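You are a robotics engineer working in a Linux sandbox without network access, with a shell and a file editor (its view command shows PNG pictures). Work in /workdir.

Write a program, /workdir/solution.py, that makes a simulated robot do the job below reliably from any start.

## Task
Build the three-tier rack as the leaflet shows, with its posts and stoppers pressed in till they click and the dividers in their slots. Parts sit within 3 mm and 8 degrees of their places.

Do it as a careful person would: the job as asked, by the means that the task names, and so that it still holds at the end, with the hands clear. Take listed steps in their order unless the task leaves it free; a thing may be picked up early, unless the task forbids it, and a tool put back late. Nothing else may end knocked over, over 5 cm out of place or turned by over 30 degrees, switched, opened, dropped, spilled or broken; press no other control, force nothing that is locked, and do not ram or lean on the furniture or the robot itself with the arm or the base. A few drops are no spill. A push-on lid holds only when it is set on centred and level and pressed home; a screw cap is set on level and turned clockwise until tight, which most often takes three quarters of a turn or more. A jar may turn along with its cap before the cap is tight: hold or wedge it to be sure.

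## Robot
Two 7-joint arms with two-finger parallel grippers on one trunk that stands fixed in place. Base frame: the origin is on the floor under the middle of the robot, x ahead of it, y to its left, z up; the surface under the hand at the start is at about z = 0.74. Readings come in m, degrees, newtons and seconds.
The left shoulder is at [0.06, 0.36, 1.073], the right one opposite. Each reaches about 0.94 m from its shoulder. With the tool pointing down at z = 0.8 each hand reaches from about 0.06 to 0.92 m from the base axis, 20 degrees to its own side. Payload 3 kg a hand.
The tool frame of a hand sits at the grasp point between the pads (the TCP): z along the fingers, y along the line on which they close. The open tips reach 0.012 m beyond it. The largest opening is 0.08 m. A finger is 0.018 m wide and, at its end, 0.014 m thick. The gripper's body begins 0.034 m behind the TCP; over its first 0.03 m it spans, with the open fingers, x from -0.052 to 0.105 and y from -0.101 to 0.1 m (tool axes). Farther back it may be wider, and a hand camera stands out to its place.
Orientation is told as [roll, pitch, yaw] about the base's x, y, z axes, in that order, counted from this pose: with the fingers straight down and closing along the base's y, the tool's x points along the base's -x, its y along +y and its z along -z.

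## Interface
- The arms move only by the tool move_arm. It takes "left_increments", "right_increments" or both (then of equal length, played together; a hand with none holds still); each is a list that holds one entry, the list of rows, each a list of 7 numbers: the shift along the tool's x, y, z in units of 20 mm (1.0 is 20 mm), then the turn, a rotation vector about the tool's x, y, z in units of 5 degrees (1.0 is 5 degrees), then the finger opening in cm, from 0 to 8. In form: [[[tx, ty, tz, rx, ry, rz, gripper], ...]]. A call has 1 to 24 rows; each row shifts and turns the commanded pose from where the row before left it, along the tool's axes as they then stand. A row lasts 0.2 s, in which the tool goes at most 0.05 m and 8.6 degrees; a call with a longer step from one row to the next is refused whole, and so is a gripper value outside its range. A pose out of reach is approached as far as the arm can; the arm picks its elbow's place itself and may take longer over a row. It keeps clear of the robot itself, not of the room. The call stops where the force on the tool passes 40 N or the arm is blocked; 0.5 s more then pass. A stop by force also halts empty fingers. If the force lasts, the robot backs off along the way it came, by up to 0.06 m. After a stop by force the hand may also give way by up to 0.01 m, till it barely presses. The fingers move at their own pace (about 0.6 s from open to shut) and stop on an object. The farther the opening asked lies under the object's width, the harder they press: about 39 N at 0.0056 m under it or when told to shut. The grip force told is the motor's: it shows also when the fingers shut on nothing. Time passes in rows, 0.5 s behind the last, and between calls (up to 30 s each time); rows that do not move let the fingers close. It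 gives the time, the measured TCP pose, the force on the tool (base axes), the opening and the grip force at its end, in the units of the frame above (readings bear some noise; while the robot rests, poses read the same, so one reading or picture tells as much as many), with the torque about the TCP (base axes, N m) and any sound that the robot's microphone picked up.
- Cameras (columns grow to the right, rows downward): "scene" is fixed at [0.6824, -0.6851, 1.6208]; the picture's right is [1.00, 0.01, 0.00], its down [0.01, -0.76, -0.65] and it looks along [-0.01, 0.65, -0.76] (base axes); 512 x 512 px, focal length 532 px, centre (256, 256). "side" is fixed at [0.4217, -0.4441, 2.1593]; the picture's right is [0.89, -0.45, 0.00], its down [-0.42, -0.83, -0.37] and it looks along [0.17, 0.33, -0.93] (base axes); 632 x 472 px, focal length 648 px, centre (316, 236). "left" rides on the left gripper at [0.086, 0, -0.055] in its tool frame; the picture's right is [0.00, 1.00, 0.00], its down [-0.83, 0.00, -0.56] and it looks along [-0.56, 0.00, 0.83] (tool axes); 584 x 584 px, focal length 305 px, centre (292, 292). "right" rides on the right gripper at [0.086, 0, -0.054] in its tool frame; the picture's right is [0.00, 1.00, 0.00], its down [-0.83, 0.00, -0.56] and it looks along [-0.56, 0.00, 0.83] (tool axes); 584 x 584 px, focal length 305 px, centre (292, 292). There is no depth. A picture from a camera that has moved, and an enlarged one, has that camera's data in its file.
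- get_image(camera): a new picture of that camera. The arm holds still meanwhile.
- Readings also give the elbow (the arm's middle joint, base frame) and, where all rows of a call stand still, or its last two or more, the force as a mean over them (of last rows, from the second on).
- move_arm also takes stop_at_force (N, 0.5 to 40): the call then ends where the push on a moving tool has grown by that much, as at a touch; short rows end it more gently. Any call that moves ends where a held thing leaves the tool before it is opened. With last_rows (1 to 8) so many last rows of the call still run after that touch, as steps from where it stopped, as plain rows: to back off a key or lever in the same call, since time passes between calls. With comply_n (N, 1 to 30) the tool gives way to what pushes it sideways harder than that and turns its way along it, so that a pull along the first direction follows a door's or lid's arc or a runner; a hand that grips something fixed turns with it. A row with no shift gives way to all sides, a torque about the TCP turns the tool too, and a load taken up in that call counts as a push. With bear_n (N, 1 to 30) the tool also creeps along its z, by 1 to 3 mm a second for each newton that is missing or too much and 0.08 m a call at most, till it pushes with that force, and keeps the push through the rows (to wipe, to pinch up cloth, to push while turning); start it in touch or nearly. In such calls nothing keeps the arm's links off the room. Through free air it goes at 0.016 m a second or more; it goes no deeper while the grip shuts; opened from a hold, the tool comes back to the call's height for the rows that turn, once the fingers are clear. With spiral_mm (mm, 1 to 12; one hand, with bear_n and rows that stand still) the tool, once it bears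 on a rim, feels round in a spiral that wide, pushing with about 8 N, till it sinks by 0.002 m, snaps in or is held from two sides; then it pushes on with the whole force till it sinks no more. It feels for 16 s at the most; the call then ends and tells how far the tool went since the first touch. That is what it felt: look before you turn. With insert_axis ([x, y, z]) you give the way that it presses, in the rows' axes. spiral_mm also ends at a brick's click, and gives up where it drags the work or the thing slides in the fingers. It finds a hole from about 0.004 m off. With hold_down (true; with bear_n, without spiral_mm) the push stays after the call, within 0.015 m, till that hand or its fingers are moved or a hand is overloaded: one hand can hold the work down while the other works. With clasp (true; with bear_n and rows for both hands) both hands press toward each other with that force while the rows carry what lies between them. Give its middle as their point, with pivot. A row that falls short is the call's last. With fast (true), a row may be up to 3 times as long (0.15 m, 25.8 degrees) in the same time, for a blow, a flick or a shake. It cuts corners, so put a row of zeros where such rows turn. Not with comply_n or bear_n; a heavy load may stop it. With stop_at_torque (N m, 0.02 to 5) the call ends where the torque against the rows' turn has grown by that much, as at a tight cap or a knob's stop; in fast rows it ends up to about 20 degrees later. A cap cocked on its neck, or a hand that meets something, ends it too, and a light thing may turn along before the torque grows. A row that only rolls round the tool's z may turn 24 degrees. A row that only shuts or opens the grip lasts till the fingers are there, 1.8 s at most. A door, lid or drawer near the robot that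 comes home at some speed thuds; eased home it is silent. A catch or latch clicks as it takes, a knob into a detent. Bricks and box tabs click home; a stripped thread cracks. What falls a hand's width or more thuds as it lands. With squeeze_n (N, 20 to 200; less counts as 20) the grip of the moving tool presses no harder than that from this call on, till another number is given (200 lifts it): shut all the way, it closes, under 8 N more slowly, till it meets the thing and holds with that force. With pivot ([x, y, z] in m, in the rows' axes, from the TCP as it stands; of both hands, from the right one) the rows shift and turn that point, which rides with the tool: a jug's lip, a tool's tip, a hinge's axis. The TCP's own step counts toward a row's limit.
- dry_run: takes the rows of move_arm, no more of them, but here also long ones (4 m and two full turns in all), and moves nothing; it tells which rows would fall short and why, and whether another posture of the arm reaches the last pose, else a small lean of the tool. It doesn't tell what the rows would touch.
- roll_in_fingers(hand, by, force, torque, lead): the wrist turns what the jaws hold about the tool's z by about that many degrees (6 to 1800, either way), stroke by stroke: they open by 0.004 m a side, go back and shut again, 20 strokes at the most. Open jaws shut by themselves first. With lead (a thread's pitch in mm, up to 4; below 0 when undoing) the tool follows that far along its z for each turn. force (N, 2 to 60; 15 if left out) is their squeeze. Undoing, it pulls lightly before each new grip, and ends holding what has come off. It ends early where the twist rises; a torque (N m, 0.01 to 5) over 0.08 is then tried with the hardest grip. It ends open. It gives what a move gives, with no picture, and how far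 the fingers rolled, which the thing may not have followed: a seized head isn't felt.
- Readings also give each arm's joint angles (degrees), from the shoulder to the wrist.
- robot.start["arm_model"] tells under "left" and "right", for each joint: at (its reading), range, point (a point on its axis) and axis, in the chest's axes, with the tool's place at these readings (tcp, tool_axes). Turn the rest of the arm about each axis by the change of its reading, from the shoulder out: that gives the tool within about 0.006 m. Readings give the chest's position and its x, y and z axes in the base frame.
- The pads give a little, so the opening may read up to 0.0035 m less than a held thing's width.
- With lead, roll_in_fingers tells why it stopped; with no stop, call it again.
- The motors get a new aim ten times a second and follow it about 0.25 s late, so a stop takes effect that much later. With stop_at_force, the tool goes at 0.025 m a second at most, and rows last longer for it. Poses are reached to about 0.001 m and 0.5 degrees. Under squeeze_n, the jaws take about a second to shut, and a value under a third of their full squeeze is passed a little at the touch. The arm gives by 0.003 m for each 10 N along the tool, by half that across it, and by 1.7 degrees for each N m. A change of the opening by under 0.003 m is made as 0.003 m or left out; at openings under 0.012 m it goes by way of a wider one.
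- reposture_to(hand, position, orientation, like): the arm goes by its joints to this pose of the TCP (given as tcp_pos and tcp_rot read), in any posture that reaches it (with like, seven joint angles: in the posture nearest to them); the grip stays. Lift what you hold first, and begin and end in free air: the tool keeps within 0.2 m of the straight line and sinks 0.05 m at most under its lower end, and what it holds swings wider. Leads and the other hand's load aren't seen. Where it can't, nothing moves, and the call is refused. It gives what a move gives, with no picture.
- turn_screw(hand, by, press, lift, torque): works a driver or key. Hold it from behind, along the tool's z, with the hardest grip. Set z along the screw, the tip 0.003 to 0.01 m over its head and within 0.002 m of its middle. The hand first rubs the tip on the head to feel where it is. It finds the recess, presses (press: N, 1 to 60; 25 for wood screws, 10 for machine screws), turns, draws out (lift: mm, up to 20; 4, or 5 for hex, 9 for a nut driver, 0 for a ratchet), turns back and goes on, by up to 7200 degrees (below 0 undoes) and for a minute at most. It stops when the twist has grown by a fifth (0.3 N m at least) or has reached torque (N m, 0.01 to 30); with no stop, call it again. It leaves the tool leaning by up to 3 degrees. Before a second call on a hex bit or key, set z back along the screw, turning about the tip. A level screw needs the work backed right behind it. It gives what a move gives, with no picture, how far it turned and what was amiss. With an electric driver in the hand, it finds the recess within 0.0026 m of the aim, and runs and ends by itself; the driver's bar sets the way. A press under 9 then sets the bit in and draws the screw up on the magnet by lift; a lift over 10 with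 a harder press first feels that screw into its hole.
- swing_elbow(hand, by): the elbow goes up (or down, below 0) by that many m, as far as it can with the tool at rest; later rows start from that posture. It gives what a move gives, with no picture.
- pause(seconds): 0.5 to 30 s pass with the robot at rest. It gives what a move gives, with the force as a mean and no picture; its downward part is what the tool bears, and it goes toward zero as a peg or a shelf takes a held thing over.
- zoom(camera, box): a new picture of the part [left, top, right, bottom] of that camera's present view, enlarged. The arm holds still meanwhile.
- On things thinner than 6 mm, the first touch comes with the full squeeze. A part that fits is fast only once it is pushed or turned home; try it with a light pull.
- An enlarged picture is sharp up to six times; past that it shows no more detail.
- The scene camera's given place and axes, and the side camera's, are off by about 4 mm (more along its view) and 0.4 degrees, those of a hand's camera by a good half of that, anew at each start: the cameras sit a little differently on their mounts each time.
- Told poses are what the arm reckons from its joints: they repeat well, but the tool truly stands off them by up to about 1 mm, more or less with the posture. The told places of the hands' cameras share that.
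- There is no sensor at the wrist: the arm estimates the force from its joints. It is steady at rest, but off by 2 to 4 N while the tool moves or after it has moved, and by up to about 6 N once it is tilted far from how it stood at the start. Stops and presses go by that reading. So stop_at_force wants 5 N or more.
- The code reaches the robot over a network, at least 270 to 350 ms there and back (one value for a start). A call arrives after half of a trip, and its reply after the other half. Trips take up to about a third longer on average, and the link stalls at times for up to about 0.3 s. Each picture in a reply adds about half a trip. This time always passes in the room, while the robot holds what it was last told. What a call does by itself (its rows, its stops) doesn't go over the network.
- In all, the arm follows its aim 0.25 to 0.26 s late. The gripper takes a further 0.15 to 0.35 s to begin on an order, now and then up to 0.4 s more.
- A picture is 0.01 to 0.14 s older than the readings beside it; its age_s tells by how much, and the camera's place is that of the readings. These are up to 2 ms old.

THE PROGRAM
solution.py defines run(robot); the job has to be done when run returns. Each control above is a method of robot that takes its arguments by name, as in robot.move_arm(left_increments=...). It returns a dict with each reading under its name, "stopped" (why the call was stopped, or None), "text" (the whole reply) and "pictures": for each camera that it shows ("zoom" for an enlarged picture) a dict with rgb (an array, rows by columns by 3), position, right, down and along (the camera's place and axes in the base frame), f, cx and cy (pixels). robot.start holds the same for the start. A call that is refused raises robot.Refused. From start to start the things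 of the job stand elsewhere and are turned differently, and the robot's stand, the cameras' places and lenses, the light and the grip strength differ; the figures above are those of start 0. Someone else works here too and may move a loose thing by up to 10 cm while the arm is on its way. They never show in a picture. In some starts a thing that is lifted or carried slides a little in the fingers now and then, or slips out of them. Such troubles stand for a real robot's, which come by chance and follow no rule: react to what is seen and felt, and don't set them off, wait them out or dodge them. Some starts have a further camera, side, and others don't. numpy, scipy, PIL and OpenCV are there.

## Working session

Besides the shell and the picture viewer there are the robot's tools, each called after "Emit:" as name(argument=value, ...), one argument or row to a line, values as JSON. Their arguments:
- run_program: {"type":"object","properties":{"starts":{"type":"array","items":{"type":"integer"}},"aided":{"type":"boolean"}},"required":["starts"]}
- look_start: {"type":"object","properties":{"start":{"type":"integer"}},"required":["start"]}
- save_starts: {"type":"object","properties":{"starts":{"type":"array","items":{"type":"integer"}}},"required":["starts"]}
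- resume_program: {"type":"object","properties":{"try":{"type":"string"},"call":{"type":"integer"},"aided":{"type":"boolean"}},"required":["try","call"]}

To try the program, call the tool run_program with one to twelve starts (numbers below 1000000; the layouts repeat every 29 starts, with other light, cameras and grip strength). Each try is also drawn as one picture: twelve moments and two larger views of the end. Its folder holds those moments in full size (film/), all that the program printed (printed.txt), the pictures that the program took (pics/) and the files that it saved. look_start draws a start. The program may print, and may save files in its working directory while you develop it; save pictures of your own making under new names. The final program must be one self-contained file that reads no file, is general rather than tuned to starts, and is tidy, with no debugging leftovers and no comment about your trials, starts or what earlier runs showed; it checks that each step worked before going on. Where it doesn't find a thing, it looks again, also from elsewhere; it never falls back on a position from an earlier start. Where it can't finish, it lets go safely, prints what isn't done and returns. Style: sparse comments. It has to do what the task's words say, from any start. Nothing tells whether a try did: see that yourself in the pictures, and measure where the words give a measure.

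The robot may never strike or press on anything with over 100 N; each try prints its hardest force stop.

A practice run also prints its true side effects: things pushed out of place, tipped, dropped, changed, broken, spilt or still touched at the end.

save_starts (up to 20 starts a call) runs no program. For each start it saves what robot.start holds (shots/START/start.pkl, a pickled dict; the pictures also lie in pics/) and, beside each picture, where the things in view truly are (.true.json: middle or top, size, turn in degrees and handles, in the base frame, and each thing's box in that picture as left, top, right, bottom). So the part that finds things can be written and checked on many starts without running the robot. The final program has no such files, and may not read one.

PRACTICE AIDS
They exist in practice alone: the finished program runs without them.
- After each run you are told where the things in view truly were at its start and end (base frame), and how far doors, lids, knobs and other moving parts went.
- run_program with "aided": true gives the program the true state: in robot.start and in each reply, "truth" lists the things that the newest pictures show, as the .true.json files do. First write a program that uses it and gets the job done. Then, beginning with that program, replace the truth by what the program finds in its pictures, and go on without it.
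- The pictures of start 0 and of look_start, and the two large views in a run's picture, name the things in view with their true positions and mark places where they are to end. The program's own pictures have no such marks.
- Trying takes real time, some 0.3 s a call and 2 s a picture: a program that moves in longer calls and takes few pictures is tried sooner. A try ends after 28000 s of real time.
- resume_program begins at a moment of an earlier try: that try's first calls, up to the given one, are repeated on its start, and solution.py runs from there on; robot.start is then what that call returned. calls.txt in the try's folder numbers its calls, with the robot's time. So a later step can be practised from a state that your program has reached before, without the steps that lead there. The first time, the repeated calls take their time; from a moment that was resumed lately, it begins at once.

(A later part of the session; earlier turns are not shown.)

```bash
cd /workdir; sed -n 286,600p src/60_job*
```

```text
                break
        share, thing.pose, tier_share, frame = max(results, key=lambda result: result[0])
        if tier_share < 0.35:
            self.find_rack()
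            raise Trouble(f'the {tier} is not where it was')
        if share < 0.25:
            raise Trouble(f'the {thing} does not lie in the fingers as expected')
        bench.move(tier, frame)
        arm.take(thing, arm.clearance)

    def aim(self, arm, goals):
        _, stance, goal = setting(arm, arm.hold, arm.clearance, goals, self.room(), arm.stance[3], slack=SLACK)
        if goal is None:
            raise Trouble(f'the {arm.held} cannot be set down as it is held')
        note('   aim', st(stance), round(_, 1))  #D
        return stance, goal

    def lay(self, arm, goals):
        """Sets the held part down on the table."""
        thing = arm.held
        stance, goal = self.aim(arm, goals)
        self.travel(arm, raised(stance, 0.025))
        arm.settle(raised(stance, 0.018))
        arm.line(raised(stance, -0.003), 0.003, stop_at_force=7)
        arm.ease()
        arm.release(arm.clearance)
        self.bench.move(thing, goal)
        thing.laid = True
        arm.lift(0.035)
        self.travel(arm, raised(stance, 0.05))
        arm.opening = 0.08
        self.travel(arm, raised(stance, 0.06))
        self.confirm(arm, thing)

    def draw_in(self, arm):
        """Carries a part low to behind the holders, from where it would not roll off the table."""
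        room, cloud, best = self.room(), hand_cloud(arm.opening, arm.held, arm.hold), (np.inf, None)
        for x, y, kept in itertools.product((0.13, 0.17), np.arange(-0.34, 0.35, 0.04), (0, 1)):
            stance = np.append(apply(self.bench.kit.pose, (x, y, 0))[:2], arm.stance[2:] * (1, 1, 1, kept))
            stance[2] += max(room.sunk(room.wide, carried(stance, cloud)[0]) + LIFT, 0)
            cost = arm.strain(stance, 0.1)[0] + 10 * np.linalg.norm((stance - arm.stance)[:3])
            if (cost < best[0] and room.clears(arm, stance).all()
                    and np.vstack(self.way(arm, stance, room))[:, 2].max() < BOARD + 0.11):
                best = cost, stance
        note('   draw in', round(float(best[0]), 1), best[1] is not None and st(best[1]))  #D
        if best[1] is not None:
            self.travel(arm, best[1])

    def drag(self, arm, thing, press, shift):
        """Slides a part along under the shut fingers."""
        arm.opening = 0.0
        self.travel(arm, raised(press, 0.03))
        arm.settle(raised(press, 0.012))
        arm.line(raised(press, -0.012), 0.002, stop_at_force=7)
        start = raised(arm.stance, -2.5 * MM)
        arm.follow(np.vstack([arm.stance, paced([start, start + np.pad(shift, (0, 3))], 0.005)]), stop_at_force=20)
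        self.bench.move(thing, pose((arm.stance - start)[:3] * (1, 1, 0)) @ thing.pose)
        arm.lift(0.04)
        self.lose(thing)

    def slide(self, arm, grip, opening, shift):
        """Slides the rack over the board."""
        base = self.bench.tray(TRAYS[0])
        arm.opening = opening
        self.travel(arm, backed(grip, 0.06))
        arm.settle(backed(grip, 0.04))
        if not arm.line(grip, 0.005, stop_at_force=10) or arm.miss(grip) < 4 * MM:
            arm.grip(0.0)
            start = arm.stance
            if arm.width > WIDTH['tray'][0]:
                arm.line(start + np.pad(shift, (0, 3)), 0.004, stop_at_force=15)
            arm.release(opening)
            self.bench.move(base, pose((arm.stance - start)[:3] * (1, 1, 0)) @ base.pose)
        arm.line(backed(arm.stance, 0.06), 0.01)
        self.find_rack()

    def pass_over(self, giver, goals):
        """The other hand takes a divider by its faces from the hand that holds it by its edges."""
        taker, thing = giver.other, giver.held
        meeting = handover(giver, goals, self.room())
        if meeting is None:
            raise Trouble('the divider cannot be passed to the other hand')
        mine, its, hold = meeting
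        self.park(taker)
        self.travel(giver, mine)
        taker.opening = 0.05
        self.fly(taker, self.way(taker, backed(its, 0.16), self.room()))
        taker.settle(backed(its, 0.05))
        thing.pose = giver.tool @ inverse(frames(mine)[0]) @ frames(its)[0] @ hold
        shots = [taker.shot(), giver.shot()]
        group = Loose([thing], giver.tool, spread((4, 1, 3), (3, 6, 2)))
        before = thing.pose  #D
        share = fit(shots, self.bench.scene, [group], (8, 4, 2), {shot: spread(1, 0.2) for shot in shots})[thing][1]
        note('   pass', round(share, 2), twist(inverse(before) @ thing.pose))  #D
        note_picture('pass', shots, [thing], self.bench.scene)  #D
        giver.take(thing, 0.056)
        its = stance_of(thing.pose @ inverse(hold), its[3])
        taker.opening = 0.02
        try:
            taker.settle(backed(its, 0.03))
            if share < 0.3 or taker.line(its, 0.005, stop_at_force=10) and taker.miss(its) > 4 * MM:
                raise Trouble('the other hand does not get to the divider')
            giver.held = None
            taker.grip(0.0)
            if WIDTH['divider'][0] < taker.width < WIDTH['divider'][1]:
                taker.take(thing, 0.02)
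                taker.origin = giver.origin
                giver.release(0.056)
            else:
                taker.release(0.02)
                giver.held = thing
                raise Trouble('the other hand missed the divider')
        finally:
            free = giver if taker.held or taker.dropped else taker
            free.line(backed(free.stance, 0.16))
            self.park(free)
        return taker

    def place(self, arm, goals, tier):
        """Fits the held part to its seat on a tier of the rack."""
        thing = arm.held
        first, goal = self.aim(arm, goals)
        seat, depth = inverse(tier.pose) @ goal, DEPTH[thing.kind]

        def stance(height, offset=(0, 0)):
            return stance_of(tier.pose @ seat @ pose((*offset, height)) @ inverse(arm.hold), first[3])

        def height():
            return thing.pose[2, 3] - (tier.pose @ seat)[2, 3]

        self.travel(arm, stance(depth + LIFT))
        point = goal[:3, 3] + UP * (depth + LIFT)
        watched = self.watch(arm, point)
        for offset in PECKS:
            for _ in range(0 if offset.any() else 3):
                if arm.miss(stance(depth + LIFT)) > 5 * MM:
                    arm.settle(stance(depth + LIFT))
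                self.inspect(arm, tier, point, watched)
                if self.room().crowding(stance(0), 2 * RADIUS.get(thing.kind, 0))[0] > 2 * SLACK:
                    raise Trouble(f'the {thing} has turned in the fingers')
                if arm.miss(stance(depth + LIFT)) < 5 * MM:
                    break
            arm.settle(stance(depth + 0.005, offset))
            arm.line(stance(-0.005, offset), 0.0025, stop_at_force=7)
            note(f'   down to {height() * 1000:.1f} mm, aside', mm(thing.pose[:2, 3] - (tier.pose @ seat)[:2, 3]))  #D
            if arm.clicked or height() < (PEG / 2 if thing.kind in RADIUS else 3.5 * MM):
                break
            arm.lift(depth + 0.007 - height(), 0.008)
        else:
            raise Trouble(f'the {thing} does not go into its place')
        if thing.kind in RADIUS:
            arm.press()
            note(f'   pressed to {height() * 1000:.1f} mm, clicked', arm.clicked)  #D
            if not arm.clicked:
                raise Trouble(f'the {thing} does not click')
        self.leave(arm, tier, tier.pose @ seat)
        if thing.kind not in RADIUS:
            shots = [arm.shot()] + ([arm.other.shot(point, 0.3)] if watched else [])
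            if not self.seated(shots, thing) and not self.seated(self.look_round(*thing.middle[:2]), thing):
                self.lose(thing)
                raise Trouble(f'the {thing} does not sit in its place')

    @staticmethod
    def leave(arm, tier, seat):
        thing = arm.held
        arm.ease()
        arm.release(arm.clearance)
        thing.pose, thing.tray = seat, tier
        arm.lift(0.045, 0.012)

    def press_in(self, thing, tier, seat):
        """Presses home a part that has fallen into its socket, where it may have clicked already."""
        plan = self.choose([thing], grips, None)
        if plan is None:
            raise Trouble(f'the {thing} in the socket is out of reach')
        self.grasp(plan)
        plan.arm.press()
        note(f'   pressed in to {(thing.pose[2, 3] - seat[2, 3]) * 1000:.1f} mm, clicked', plan.arm.clicked)  #D
        if not plan.arm.clicked and thing.pose[2, 3] - seat[2, 3] > 3.5 * MM:
            raise Trouble(f'the {thing} does not click')
        self.leave(plan.arm, tier, seat)

    def seated(self, shots, thing):
        """Whether the pictures show a part on its seat."""
        tier, seat, middle = thing.tray, thing.pose, thing.middle
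        groups = [Loose([thing], seat, spread(3, 3)), Loose([tier], tier.pose, spread(0, 0))]
        drifts = {shot: spread(3, 0.3) for shot in shots}
        seen, share = fit(shots, self.bench.scene, groups, (9, 5, 3, 2), drifts, faint=True)[thing]
        note('   seated', thing, seen, round(share, 2), twist(inverse(seat) @ thing.pose))  #D
        note_picture(f'done_{thing.kind}', shots, [thing, tier], self.bench.scene, True)  #D
        shift, turn = np.linalg.norm(thing.middle - middle), Rotation.from_matrix(thing.pose[:3, :3] @ seat[:3, :3].T)
        thing.pose = seat
        return seen > 10 and share > 0.4 and shift < 2.6 * MM and turn.magnitude() < 2.7 * DEG


class Job(Worker):
    """Decides what goes where and when."""

    site = None

    def effort(self, frame):
        """How hard the sockets of a base standing here are to reach, infinite unless all are over the board."""
        sockets = apply(frame, [seat[:3, 3] for seat in PEGS])[:, :2]
        if lean(frame) > 2 or frame[2, 3] > BOARD + 4 * MM or any(self.bench.ground(x, y) != BOARD for x, y in sockets):
            return np.inf
        reach = np.min([np.linalg.norm(sockets - arm.shoulder[:2], axis=1) for arm in self.arms], axis=0)
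        return ((np.maximum(reach - 0.76, 0) / 0.08) ** 2).sum()

    def covered(self, frame, size=(0.135, 0.105)):
        return [stopper for stopper in self.bench.loose('stopper')
                if (np.abs(apply(inverse(frame), stopper.middle)[:2]) < size).all()]

    def toil(self, stopper, room=None):
        """How hard a stopper is to take."""
        plan = self.choose([stopper], seizes, None, room)
        return plan.cost if plan else np.inf

    def places(self, room, xs, ys, yaws):
        """Those of these places on the board where the base has room, each with its effort."""
        for x, y, yaw in itertools.product(xs, ys, yaws):
            frame = self.bench.kit.pose @ flat(x, y, 0, yaw)
            outline = apply(frame, CLOUDS['tray']) * (1, 1, 0) + UP * BOARD
            if room.sunk(room.snug, outline) < MM and np.isfinite(self.effort(frame)):
                yield self.effort(frame) + (room.sunk(room.wide, outline) > 0.02), frame

    def choose_site(self):
        """Where the rack is within reach and clear of the stoppers that cannot be taken yet."""
        bench = self.bench
        base, stoppers = bench.tray(TRAYS[0]), bench.loose('stopper')
        room = Room(bench, [thing for thing in bench.things if thing not in bench.stack(base) + stoppers])
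        stuck = {stopper: 2 if np.isfinite(self.toil(stopper, self.room(base))) else 8
                 for stopper in stoppers if np.isinf(self.toil(stopper))}
        sites = [(effort + 1.5 + 0.7 * len(self.covered(frame)), frame)
                 for effort, frame in self.places(room, (0.1125, 0.125, 0.14, 0.16), np.arange(-8, 9, 2) / 100, [90])]
        best = np.inf, base.pose
        for cost, frame in sorted(sites + [(self.effort(base.pose), base.pose)], key=lambda site: site[0]):
            if cost < best[0]:
                cost += 3 * abs(apply(inverse(bench.kit.pose), frame[:3, 3])[1])
                cost += sum(worth for stopper, worth in stuck.items()
                            if np.isinf(self.toil(stopper, self.finished(frame, [stopper]))))
                best = min(best, (cost, frame), key=lambda site: site[0])
        note('site', round(self.effort(base.pose), 2), list(stuck.values()), round(best[0], 2), best[1][:2, 3])  #D
        return best[1]

    def finished(self, site, parts):
        """The room as it will be when only these parts are left to fit."""
        top = site @ flat(0, 0, 2 * TIER)
        rack = [Thing('tray', '', top)] + [Thing('divider', '', top @ seat) for seat in SEATS['divider']]
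        return Room(self.bench, rack + parts)

    def spots(self, thing, later):
        """The roomiest level places where a small part may lie from now on."""
        top, kit = np.maximum(self.room(thing).top, later.top), self.bench.kit.pose
        size = 0.02 if thing.kind == 'stopper' else 0.04
        even = (cv2.dilate(top, disc(size + 0.008)) - top < MM) & (top - cv2.erode(top, disc(0.7 * size)) < MM)
        even &= (top < np.minimum(self.bench.heights([]), HOLDER) + MM) & (cv2.erode(self.bench.bare, disc(0.014)) > 0)
        grid = np.array(list(itertools.product(np.arange(-0.06, 0.23, 0.005), np.arange(-0.35, 0.355, 0.005), [0])))
        holes = POST_HOLES + STOPPER_HOLES + [(x + cm / 100, y) for x, y in DIVIDER_HOLES for cm in range(-6, 7)]
        solid = np.linalg.norm(grid[:, None, :2] - np.array(holes), axis=2).min(1) > 0.021
        spots = apply(kit, grid[solid])
        spots[:, 2] = top[cell_of(spots)]
        spots = spots[even[cell_of(spots)]]
        around = sum(cv2.blur(top, (size, size)) for size in (41, 161))[cell_of(spots)] - 1.5 * spots[:, 2]
        behind, before = [], []
        for spot in spots[np.argsort(around + 0.1 * spots[:, 0])]:
            chosen = before if self.bench.in_front(spot) else behind
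            if all(np.linalg.norm(spot - other) > 0.06 for other in chosen):
                chosen.append(spot)
        return [spot + UP * (RADIUS.get(thing.kind, 0) + MM) for spot in behind[:8] + before[:10]]

    def relay(self, things, sockets, later, below=np.inf):
        """Lays one of these round parts where it goes better to one of the sockets, if that can be done."""
        kind, goals, easiest = things[0].kind, [], self.choose(things, seizes, None)
        if easiest is None:
            return False
        manners, slant = [(0, 90, 0), (4 * MM, 90, 3)], lean(easiest.thing.pose)
        if slant > 140:
            # A stopper that stands on its head is only tipped so far that it falls on its side.
            manners.append((4 * MM, 112, 5))
        elif kind == 'stopper' and slant > 60:
            manners += [(1.5 * MM, tipped, 1) for tipped in (73, 81, 100, 110) if abs(tipped - slant) < 8]
        for spot, bearing in itertools.product(self.spots(easiest.thing, later), range(-20, 340, 30)):
            ghost = lying(kind, spot, bearing)
            onward = self.choose([ghost], grips, sockets, later, later)
            cost = min(onward.cost, 7) if onward else 8 + self.toil(ghost, later)
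            if cost < below:
                cost = 2 * cost + 5 * abs(spot[1] - easiest.thing.middle[1]) + 3 * self.bench.in_front(spot)
                goals += [(lying(kind, spot + rise * UP, bearing, tipped).pose, cost + extra)
                          for rise, tipped, extra in manners]
        plan = goals and (self.choose([easiest.thing], seizes, goals) or self.choose(things, seizes, goals))
        note('relay', kind, len(goals), sorted(round(float(c) / 2, 1) for _, c in goals[::len(manners)])[:8], plan and round(plan.cost, 1))  #D
        if plan:
            self.lay(self.pick(plan), goals)
        return bool(plan)

    def work_free(self, thing):
        """Drags a part that no grip fits one stroke toward where there is more room, if that can be done."""
        room, shell = self.room(thing), CLOUDS[thing.kind]
        core = apply(thing.pose, shell - np.clip(shell - shell.mean(0), -0.003, 0.003))
        around = cv2.blur(room.top, (101, 101)) + cv2.blur(room.wide, (15, 15))
        inside = cv2.erode(self.bench.bare, disc(0.04))
        moves = []
        for bearing in range(0, 360, 15):
            shifts = np.arange(31)[:, None] * 0.005 * flat(0, 0, 0, bearing)[:3, 0]
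            under = room.top[cell_of(core + shifts[:, None])]
            caught = (under > core[:, 2] + 2 * MM).sum(1)
            for k in (4, 6, 9, 14, 22, 30):
                ghost = moved(thing, shifts[k])
                if caught[:k + 1].max() == caught[0] and inside[cell_of(ghost.middle)]:
                    gain = around[cell_of(thing.middle)] - around[cell_of(ghost.middle)]
                    toil = self.toil(ghost, room) + 3 * (np.ptp(under[k]) > 3 * MM)
                    moves.append((min(toil, 10) + k / 30 - 60 * gain, shifts[k]))
        note('work free', thing, len(moves), [(round(float(c), 1), mm(s)[:2]) for c, s in sorted(moves, key=lambda m: m[0])[:8]])  #D
        for cost, shift in sorted(moves, key=lambda move: move[0])[:30]:
            if thing.kind in RADIUS:
```

```bash
cd /workdir; cat src/40_arm*; awk '/v024_at_post/,/v026_insp_post/' runs/037_start177/log.txt | cut -c1-200
```

```text
BALLS = MM * np.array([(0, -35, -5, 32), (0, 35, -5, 32), (0, -70, -70, 48), (0, 0, -70, 55), (0, 70, -70, 48),
                       (85, 0, -72, 38), (0, 0, -140, 80), (0, 0, -210, 70)])
FOREARM = np.array([(along / 5, 0) for along in range(6)] + [(0, 0.08), (0.25, 0.065)])
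Posture = namedtuple('Posture', 'stretch roll bend twist wrist hinge elbow')


class Trouble(Exception):
    """A step went wrong and may be tried again."""


def frames(stances):
    """A stance is x, y, z, yaw, roll and pitch, which tips the hand about its closing axis."""
    stances = np.atleast_2d(stances)
    (cy, cr, cp), (sy, sr, sp), zero = np.cos(stances[:, 3:].T * DEG), np.sin(stances[:, 3:].T * DEG), 0 * stances[:, 0]
    return np.array([[sy * sr * sp - cy * cp, -sy * cr, -cy * sp - sy * sr * cp, stances[:, 0]],
                     [-sy * cp - cy * sr * sp, cy * cr, cy * sr * cp - sy * sp, stances[:, 1]],
                     [cr * sp, sr, -cr * cp, stances[:, 2]], [zero, zero, zero, zero + 1]]).transpose(2, 0, 1)


def stance_of(tool, yaw):
    angles = Rotation.from_matrix(tool[..., :3, :3] @ DOWN).as_euler('ZXY', degrees=True)
    angles[..., 0] = yaw + wrap(angles[..., 0] - yaw)
    return np.concatenate([tool[..., :3, 3], angles], -1)


def raised(stance, height):
    return stance + np.array([0, 0, height, 0, 0, 0])


def paced(path, step, turn=7.5):
    """Even steps along a path of stances."""
    path = np.asarray(path)
    moves = np.diff(path, axis=0)
    spans = np.maximum(np.linalg.norm(moves[:, :3], axis=1) / step, np.abs(moves[:, 3:]).sum(1) / turn)
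    clock = np.concatenate([[0], np.cumsum(spans + 1e-9)])
    ticks = np.linspace(0, clock[-1], int(np.ceil(clock[-1])) + 1)
    return np.column_stack([np.interp(ticks, clock, values) for values in path.T])


def rows_along(path, opening):
    tools = frames(path)
    steps = np.linalg.inv(tools[:-1]) @ tools[1:]
    turns = Rotation.from_matrix(steps[:, :3, :3]).as_rotvec(degrees=True)
    return np.column_stack([steps[:, :3, 3] / 0.02, turns / 5, np.full(len(steps), opening * 100)]).tolist()


class Arm:
    def __init__(self, robot, side):
        start = robot.start
        self.robot, self.side, self.sign = robot, side, 1 if side == 'left' else -1
        self.chest = pose(start['chest position'], np.transpose(start['chest axes']))
        self.model = {key: np.array(value) for key, value in start['arm_model'][side].items()}
        self.shoulder = apply(self.chest, self.model['point'][0])
        self.other = self.held = self.hold = self.origin = self.dropped = None
        self.read(start)
        self.stance = stance_of(self.tool, self.sign * self.joints[6] + heading(self.tool[:3, 3] - self.shoulder))
        self.opening, self.clearance = 0.08, 0.02
        self.parked = np.array([0.6, 0.57 * self.sign, 1.11, 0, 0, 0])
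        self.clicked = False
        self.eye = Eye()
        self.lens = start['pictures'][side]
        self.mount = inverse(self.tool) @ camera_pose(self.lens)

    def read(self, reply):
        turn = Rotation.from_euler('xyz', reply[f'{self.side}_tcp_rot'], degrees=True).as_matrix() @ DOWN
        self.tool = pose(reply[f'{self.side}_tcp_pos'], turn)
        self.joints = np.array(reply[f'{self.side}_joint angles'])
        self.force = np.array(reply[f'{self.side}_force'])
        self.width = reply[f'{self.side}_grip_width']
        self.time = reply['t']  #D
        if self.held:
            self.held.pose = self.tool @ self.hold

    def follow(self, path, **options):
        """Plays a path that begins at the present stance. Gives the reason if it was stopped."""
        rows = rows_along(path, self.opening)
        spoil(self, rows, options); path = np.vstack([path] + [path[-1:]] * 9)  #D
        for first in range(0, len(rows), 24):
            try:
                reply = self.robot.move_arm(**{f'{self.side}_increments': [rows[first:first + 24]]}, **options)
            except self.robot.Refused as refusal:
                raise Trouble(f'a move was refused: {refusal}') from None
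            self.read(reply)
            self.other.read(reply)
            self.clicked |= any(word in reply['text'] for word in ('snap', 'click'))
            aim = path[min(first + 24, len(rows))]
            # The joints move in small steps, so only a part of a small error is taken up.
            share = 1 if reply['stopped'] or self.miss(aim) > 2.5 * MM else 0.35
            self.stance = aim + share * (stance_of(self.tool, aim[3]) - aim)
            note_reply(self, reply, aim, options)  #D
            self.check_grip('left the tool' in (reply['stopped'] or ''))
            self.other.check_grip()
            if reply['stopped']:
                return reply['stopped']
        return None

    def check_grip(self, gone=False):
        if self.held and (gone and not self.clicked or self.width < 1.2 * MM):
            self.dropped, self.held = self.held, None
            raise Trouble(f'the {self.dropped} slipped out')

    def line(self, goal, step=0.02, **options):
        return self.follow(paced([self.stance, goal], step), **options)

    def go(self, path):
        stopped = self.follow(path)
        if stopped:
            raise Trouble(f'the {self.side} arm was stopped: {stopped}')

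    def miss(self, goal):
        error = stance_of(self.tool, goal[3]) - goal
        return np.linalg.norm(error[:3]) + 0.06 * DEG * np.linalg.norm(error[3:])

    def settle(self, goal):
        for _ in range(3):
            self.go(paced([self.stance, goal], 0.012))
            if self.miss(goal) < 1.7 * MM:
                return
        if self.miss(goal) > 4 * MM:
            raise Trouble(f'the {self.side} arm falls short')

    def lower(self, depth, force, step):
        return self.line(raised(self.stance, -depth), step, stop_at_force=force)

    def lift(self, height, step=0.01):
        self.go(paced([self.stance, raised(self.stance, height)], step))

    def press(self):
        """Pushes down harder and harder till something clicks."""
        deepest = self.stance[2] - PEG - 0.004
        for force in (16, 24, 30, 35):
            if not self.clicked and self.stance[2] > deepest:
                self.lower(0.004 + force * 0.6 * MM, force, 0.0012)

    def ease(self):
        """Takes the push off what the hand has set down."""
        for _ in range(3):
            if self.force[2] > 6:
                self.line(raised(self.stance, (self.force[2] - 3) * 0.35 * MM))

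    def grip(self, opening):
        self.opening = opening
        self.follow(np.array([self.stance, self.stance]))

    def take(self, thing, clearance):
        """Notes how a thing is held, and the opening that lets it go."""
        self.held, self.hold, self.clearance, self.clicked = thing, inverse(self.tool) @ thing.pose, clearance, False

    def release(self, opening):
        self.held = None
        self.grip(opening)

    def linkage(self, joints):
        """The tool's pose in the chest's axes at these joint angles, and how it moves with each of them."""
        frame, axes = np.eye(4), []
        for angle, point, axis in zip(joints - self.model['at'], self.model['point'], self.model['axis']):
            axes.append((apply(frame, point), frame[:3, :3] @ axis))
            turn = spin(unit(axis) * angle * DEG)
            frame = frame @ pose(point - turn @ point, turn)
        tool = frame @ pose(self.model['tcp'], self.model['tool_axes'].T)
        return tool, np.array([[*np.cross(axis, tool[:3, 3] - point), *(0.15 * axis)] for point, axis in axes]).T

    def offset(self, joints, goal):
        """How far a pose in the chest's axes is from the tool's at these joint angles, and the joints' effects."""
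        tool, rates = self.linkage(joints)
        turn = Rotation.from_matrix(goal[:3, :3] @ tool[:3, :3].T).as_rotvec()
        return np.concatenate([goal[:3, 3] - tool[:3, 3], 0.15 * turn]), rates

    def solved(self, joints, goal, free=1):
        """The joint angles that reach a pose by the least motion, as the arm itself would."""
        for _ in range(3):
            error, rates = self.offset(joints, goal)
            rates = rates * free
            step = np.linalg.solve(rates.T @ rates + 1e-5 * np.eye(7), rates.T @ error) / DEG
            joints = joints + np.clip(step, -10, 10)
        return joints

    def reposture(self, stance, like):
        orientation = Rotation.from_matrix(frames(stance)[0, :3, :3] @ DOWN).as_euler('xyz', degrees=True)
        try:
            reply = self.robot.reposture_to(hand=self.side, position=stance[:3].tolist(),
                                            orientation=orientation.tolist(), like=list(map(float, like)))
        except self.robot.Refused:
            note('      refused', st(stance), np.rint(like))  #D
            return False
        self.read(reply)
        self.stance = stance if self.miss(stance) < 5 * MM else self.unwound(stance_of(self.tool, 0.0))
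        note_reply(self, reply, stance, 'elbow')  #D
        self.check_grip()
        return True

    def raise_elbow(self, slack):
        """Brings the elbow back on top, where the plans expect it. The tool may stray by the slack meanwhile."""
        if abs(self.joints[2]) < 14:
            return
        kept, joints, postures = self.linkage(self.joints)[0], self.joints, []
        free, (low, high) = np.arange(7) != 2, self.model['range'].T

        def stray(angles):
            return np.linalg.norm(self.offset(angles, kept)[0])

        for twist in np.linspace(joints[2], 0, int(abs(joints[2]) / 3) + 1)[1:]:
            joints = self.solved(np.where(free, joints, twist), kept, free)
            if stray(joints) < 2 * MM and (joints > low + 6).all() and (joints < high - 6).all():
                postures.append(joints)
        while postures and abs(self.joints[2] - postures[-1][2]) > 8:
            near = [k for k, like in enumerate(postures) if stray((self.joints + like) / 2) < slack]
            if not near or not self.reposture(self.stance, postures[near[-1]]):
                return
            postures = postures[near[-1] + 1:]

    def glide(self, path):
        """Follows a path through free air, with a halt wherever the elbow would drift too far."""
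        first, joints = 0, self.joints
        for k, tool in enumerate(inverse(self.chest) @ frames(path)):
            joints = self.solved(joints, tool)
            if abs(joints[2]) > 45 and first + 2 < k < len(path) - 2:
                self.go(np.vstack([self.stance, path[first + 1:k + 1]]))
                self.raise_elbow(0.012)
                first, joints = k, self.joints
        self.go(np.vstack([self.stance, path[first + 1:]]))

    def untangle(self):
        """Goes by the joints to the parking place if the arm has wound itself into another posture."""
        if abs(self.joints[2]) > 70 or abs(self.joints[4]) > 130 or self.joints[5] < -10:
            note('   UNTANGLE', self.joints)  #D
            self.follow(paced([self.stance, raised(self.stance, max(1.2 - self.stance[2], 0.01))], 0.02))
            for height in (0.1, 0.2, 0.3):
                if self.reposture(raised(self.parked, height), (-20, 5, 0, 100, 0, 75, -20)):
                    return

    def shot(self, about=None, size=None):
        """A picture from the hand camera, enlarged to show this size about a point if one is given."""
        if about is None:
            picture = self.robot.get_image(camera=self.side)['pictures'][self.side]
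        else:
            x, y, depth = apply(inverse(self.tool @ self.mount), about)
            f, centre = self.lens['f'], np.array([self.lens['cx'], self.lens['cy']])
            half = int(np.clip(size / 2 * f / max(depth, 0.05), 50, centre.min() - 1))
            middle = np.clip(centre + f * np.array([x, y]) / max(depth, 0.05), half, 2 * centre - half).astype(int)
            box = [*(middle - half).tolist(), *(middle + half).tolist()]
            picture = self.robot.zoom(camera=self.side, box=box)['pictures']['zoom']
        return Shot(picture, self.eye, [(self.tool, fingers(self.width) + PALM),
                                        (self.other.tool, fingers(self.other.width) + PALM + WRIST)])

    def posture(self, stances):
        """The arm's postures with the elbow on top."""
        stances = np.atleast_2d(stances)
        tools = frames(stances)
        pointing = tools[:, :3, 2]
        flange = tools[:, :3, 3] - 0.207 * pointing
        offset = square(flange - self.shoulder, pointing)
        stretch = np.linalg.norm(flange - 0.088 * offset - self.shoulder, axis=1)
        roll, bend = 0, 180
        for _ in range(5):
            wrist = flange - 0.088 * offset
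            span = np.linalg.norm(wrist - self.shoulder, axis=1, keepdims=True)
            line = (wrist - self.shoulder) / span
            up = square(UP, line)
            along = np.minimum((span ** 2 + 0.3266 ** 2 - 0.3928 ** 2) / (2 * span), 0.3266)
            elbow = self.shoulder + along * line + np.sqrt(np.maximum(0.3266 ** 2 - along ** 2, 0)) * up
            forearm = unit(wrist - elbow)
            forearm = 0.978 * forearm - 0.21 * square(up, forearm)
            offset = square(forearm, pointing)
            hinge = np.cross(offset, pointing)
            roll = np.maximum(roll, between(hinge, np.cross(up, line)))
            bend = np.minimum(bend, between(forearm, pointing))
        twist = np.arctan2(-(offset * tools[:, :3, 1]).sum(1), -(offset * tools[:, :3, 0]).sum(1)) / DEG
        wound = stances[:, 3] - heading(stances[:, :3] - self.shoulder)
        return Posture(stretch, roll, bend, self.sign * (wound + wrap(twist - wound)), wrist, hinge, elbow)

    def unwound(self, stances):
        """The same poses with the yaw counted within the wrist's range."""
        middle = heading(stances[..., :3] - self.shoulder) - 45 * self.sign
        return np.concatenate([stances[..., :3], (middle + wrap(stances[..., 3] - middle))[..., None],
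                               stances[..., 4:]], -1)

    def strain(self, stances, rise=0.0):
        """How awkward each stance is, infinite where it is out of reach."""
        stances = np.atleast_2d(stances)
        stretch, roll, bend, twist, *_ = self.posture(stances)
        cramp = np.maximum(0.44 - stretch, 0) / 0.05
        stretch = np.maximum(stretch, self.posture(raised(stances, rise)).stretch - 0.004)
        cost = ((np.maximum(stretch - 0.64, 0) / 0.06) ** 2 + 2 * ramp(stretch, 0.7, 0.717) + cramp ** 2
                + 1.5 * (np.maximum(25 - bend, 0) / 18) ** 2 + (np.maximum(roll - 75, 0) / 40) ** 2
                + 0.5 * (stances[:, 5] / 45) ** 2 + 0.5 * ((twist + 30) / 160) ** 2)
        possible = (stretch < 0.717) & (bend > 11) & (roll < 115) & (np.abs(twist + 45) < 155)
        return np.where(possible & (np.abs(stances[:, 5]) < 100), cost, np.inf)

    def aimed(self, point, yaw, pitch, distance, gaze=34):
        """The stance that shows a point at this angle from the fingers' direction."""
        stance = np.array([0, 0, 0, yaw, 0, pitch], float)
        stance[:3] = point - apply(frames(stance)[0], self.mount[:3, 3] + distance * spin([0, -gaze * DEG, 0]) @ UP)
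        return stance

    def bulk(self, stances):
        """Balls that cover the arm and what it holds."""
        balls = BALLS
        if self.held:
            cloud = apply(self.hold, CLOUDS[self.held.kind])
            balls = np.vstack([balls, np.pad(cloud[::len(cloud) // 30], ((0, 0), (0, 1)), constant_values=0.02)])
        hand = np.vstack([apply(tool, balls[:, :3]) for tool in frames(stances)])
        forearm = self.forearm(stances).reshape(-1, 3)
        radii = np.tile(balls[:, 3], len(hand) // len(balls))
        return np.vstack([hand, forearm]), np.concatenate([radii, np.full(len(forearm), 0.075)])

    def gap(self, stances):
        """How far these stances keep from the other arm."""
        (mine, my_radii), (its, its_radii) = self.bulk(stances), self.other.bulk(self.other.stance)
        return (np.linalg.norm(mine[:, None] - its, axis=2) - my_radii[:, None] - its_radii).min()

    def hides(self, points, cameras):
        """Which of these cameras the hand's body keeps from seeing all of the points."""
        back, hidden = inverse(self.tool), np.zeros(len(cameras), bool)
        for point, solid in itertools.product(apply(back, points), PALM + WRIST):
            hidden |= np.isfinite(solid.entry(point, unit(apply(back, cameras) - point)))
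        return hidden

    def forearm(self, stances):
        """Points along the forearm and on the plate at its inner side."""
        wrist, hinge, elbow = (value[:, None] for value in self.posture(stances)[4:])
        return wrist + FOREARM[:, :1] * (elbow - wrist) - self.sign * FOREARM[:, 1:] * hinge
   picture v024_at_post
   grip (0.6310 0.1767 0.8205 90.0 0.0 -30.0) 0.032 cost 1.42
      t557 r (0.6309 0.1760 0.8622 90.0 0.0 -30.2) err [-0.1, 0.1, -0.0] [0.1, 0.0, -0.1] F [0.9, 0.2, 1.1] w 0.0318 q [39, 49, 2, 81, 38, 35, -78]   
      t558 r (0.6314 0.1770 0.8622 90.0 0.0 -30.2) err [0.4, 0.3, -0.3] [0.0, 0.0, -0.2] F [0.8, 0.0, 1.2] w 0.0318 q [39, 49, 2, 81, 38, 35, -78]   
      t560 r (0.6309 0.1761 0.8538 90.0 0.0 -30.2) err [-0.1, -0.6, 0.3] [0.0, 0.0, -0.2] F [0.2, -0.1, 1.0] w 0.0318 q [39, 50, 3, 81, 38, 35, -79]   
      t562 r (0.6309 0.1772 0.8203 90.0 0.2 -29.7) err [-0.1, 0.5, -0.2] [-0.0, 0.2, 0.3] F [0.5, 0.1, 1.2] w 0.0318 q [38, 54, 4, 79, 38, 33, -79] {'stop_at_force': 10}  
      t563 r (0.6309 0.1772 0.8206 90.0 0.2 -29.7) err [-0.0, 0.3, 0.2] [-0.0, 0.1, 0.2] F [0.5, 0.1, 1.4] w 0.018 q [38, 54, 4, 79, 38, 33, -79]   
      t565 r (0.6307 0.1763 0.8504 90.0 0.2 -29.7) err [-0.2, -0.7, -0.1] [-0.0, 0.1, 0.1] F [0.4, 0.6, 0.9] w 0.016 q [39, 50, 3, 80, 37, 35, -78]   
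   aim (0.8384 -0.0338 0.9499 35.5 0.1 -30.0) 0.6
      t569 r (0.8380 -0.0341 0.9846 35.4 -0.1 -30.5) err [-0.4, -0.3, 0.7] [-0.0, -0.2, -0.5] F [0.0, 0.2, -0.2] w 0.0088 q [35, 49, -20, 70, 34, 36, -32]   
      t571 r (0.8384 -0.0343 0.9838 35.4 0.1 -30.3) err [0.1, -0.4, -0.3] [-0.1, 0.0, -0.1] F [-0.1, 0.2, -0.3] w 0.0088 q [22, 47, 1, 71, 12, 33, -21] elbow  
   watch 173 cost 2.45 (0.7855 0.1565 1.0297 -75.0 0.0 -36.0)
      t575 l (0.7847 0.1572 1.0296 -75.1 0.2 -35.9) err [-0.8, 0.7, -0.1] [-0.1, 0.2, 0.1] F [1.1, 0.5, 0.2] w 0.0798 q [-6, 33, 20, 86, 28, 49, -82]   
      t577 l (0.7852 0.1570 1.0299 -75.0 0.2 -36.1) err [-0.0, 0.3, 0.2] [0.0, 0.1, -0.1] F [0.2, -1.0, 0.0] w 0.0798 q [10, 32, 0, 85, 42, 54, -88] elbow  
   inspect [('white post', 151, 0.63), ('pink tray', 292, 0.86)] held [0.7, 0.3, -5.1, -0.2, -10.1, -0.1] tier [-4.5, -6.4, -0.0, -0.0, 0.0, -3.6] drift [0.1, 0.5, -0.2, -0.0, 0.1, 0.0] [0.6, 0.8, 0.6
   picture v025_insp_post
   inspect [('white post', 164, 0.34), ('pink tray', 293, 0.85)] held [9.1, 0.2, -6.4, -0.5, -25.5, 0.2] tier [-4.6, -5.1, 0.0, 0.0, 0.0, -3.7] drift [0.3, -0.9, 2.6, -0.0, 0.0, -0.0] [-0.3, 0.7, 0.2,
   inspect [('white post', 162, 0.29), ('pink tray', 290, 0.77)] held [-5.5, -0.5, -1.2, -1.1, 28.3, 1.2] tier [-2.3, -1.6, -0.0, 0.0, -0.0, -3.7] drift [1.1, 2.0, -0.4, -0.0, 0.0, -0.0] [-1.8, -1.3, 
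      t579 r (0.8511 -0.0442 0.9792 31.7 0.0 -20.0) err [-0.4, -0.3, -0.1] [-0.0, 0.0, -0.1] F [-0.8, 0.4, 0.9] w 0.0088 q [23, 56, -4, 51, 8, 53, -14]   
   inspect [('white post', 165, 0.52), ('pink tray', 309, 0.86)] held [1.4, 0.1, 0.8, -1.0, -1.2, 0.4] tier [-8.9, -1.4, 0.0, -0.0, 0.0, -3.2] drift [0.8, -0.8, 2.1, 0.0, 0.0, -0.1] [-0.2, 1.1, 0.0, 0
   picture v026_insp_post
```

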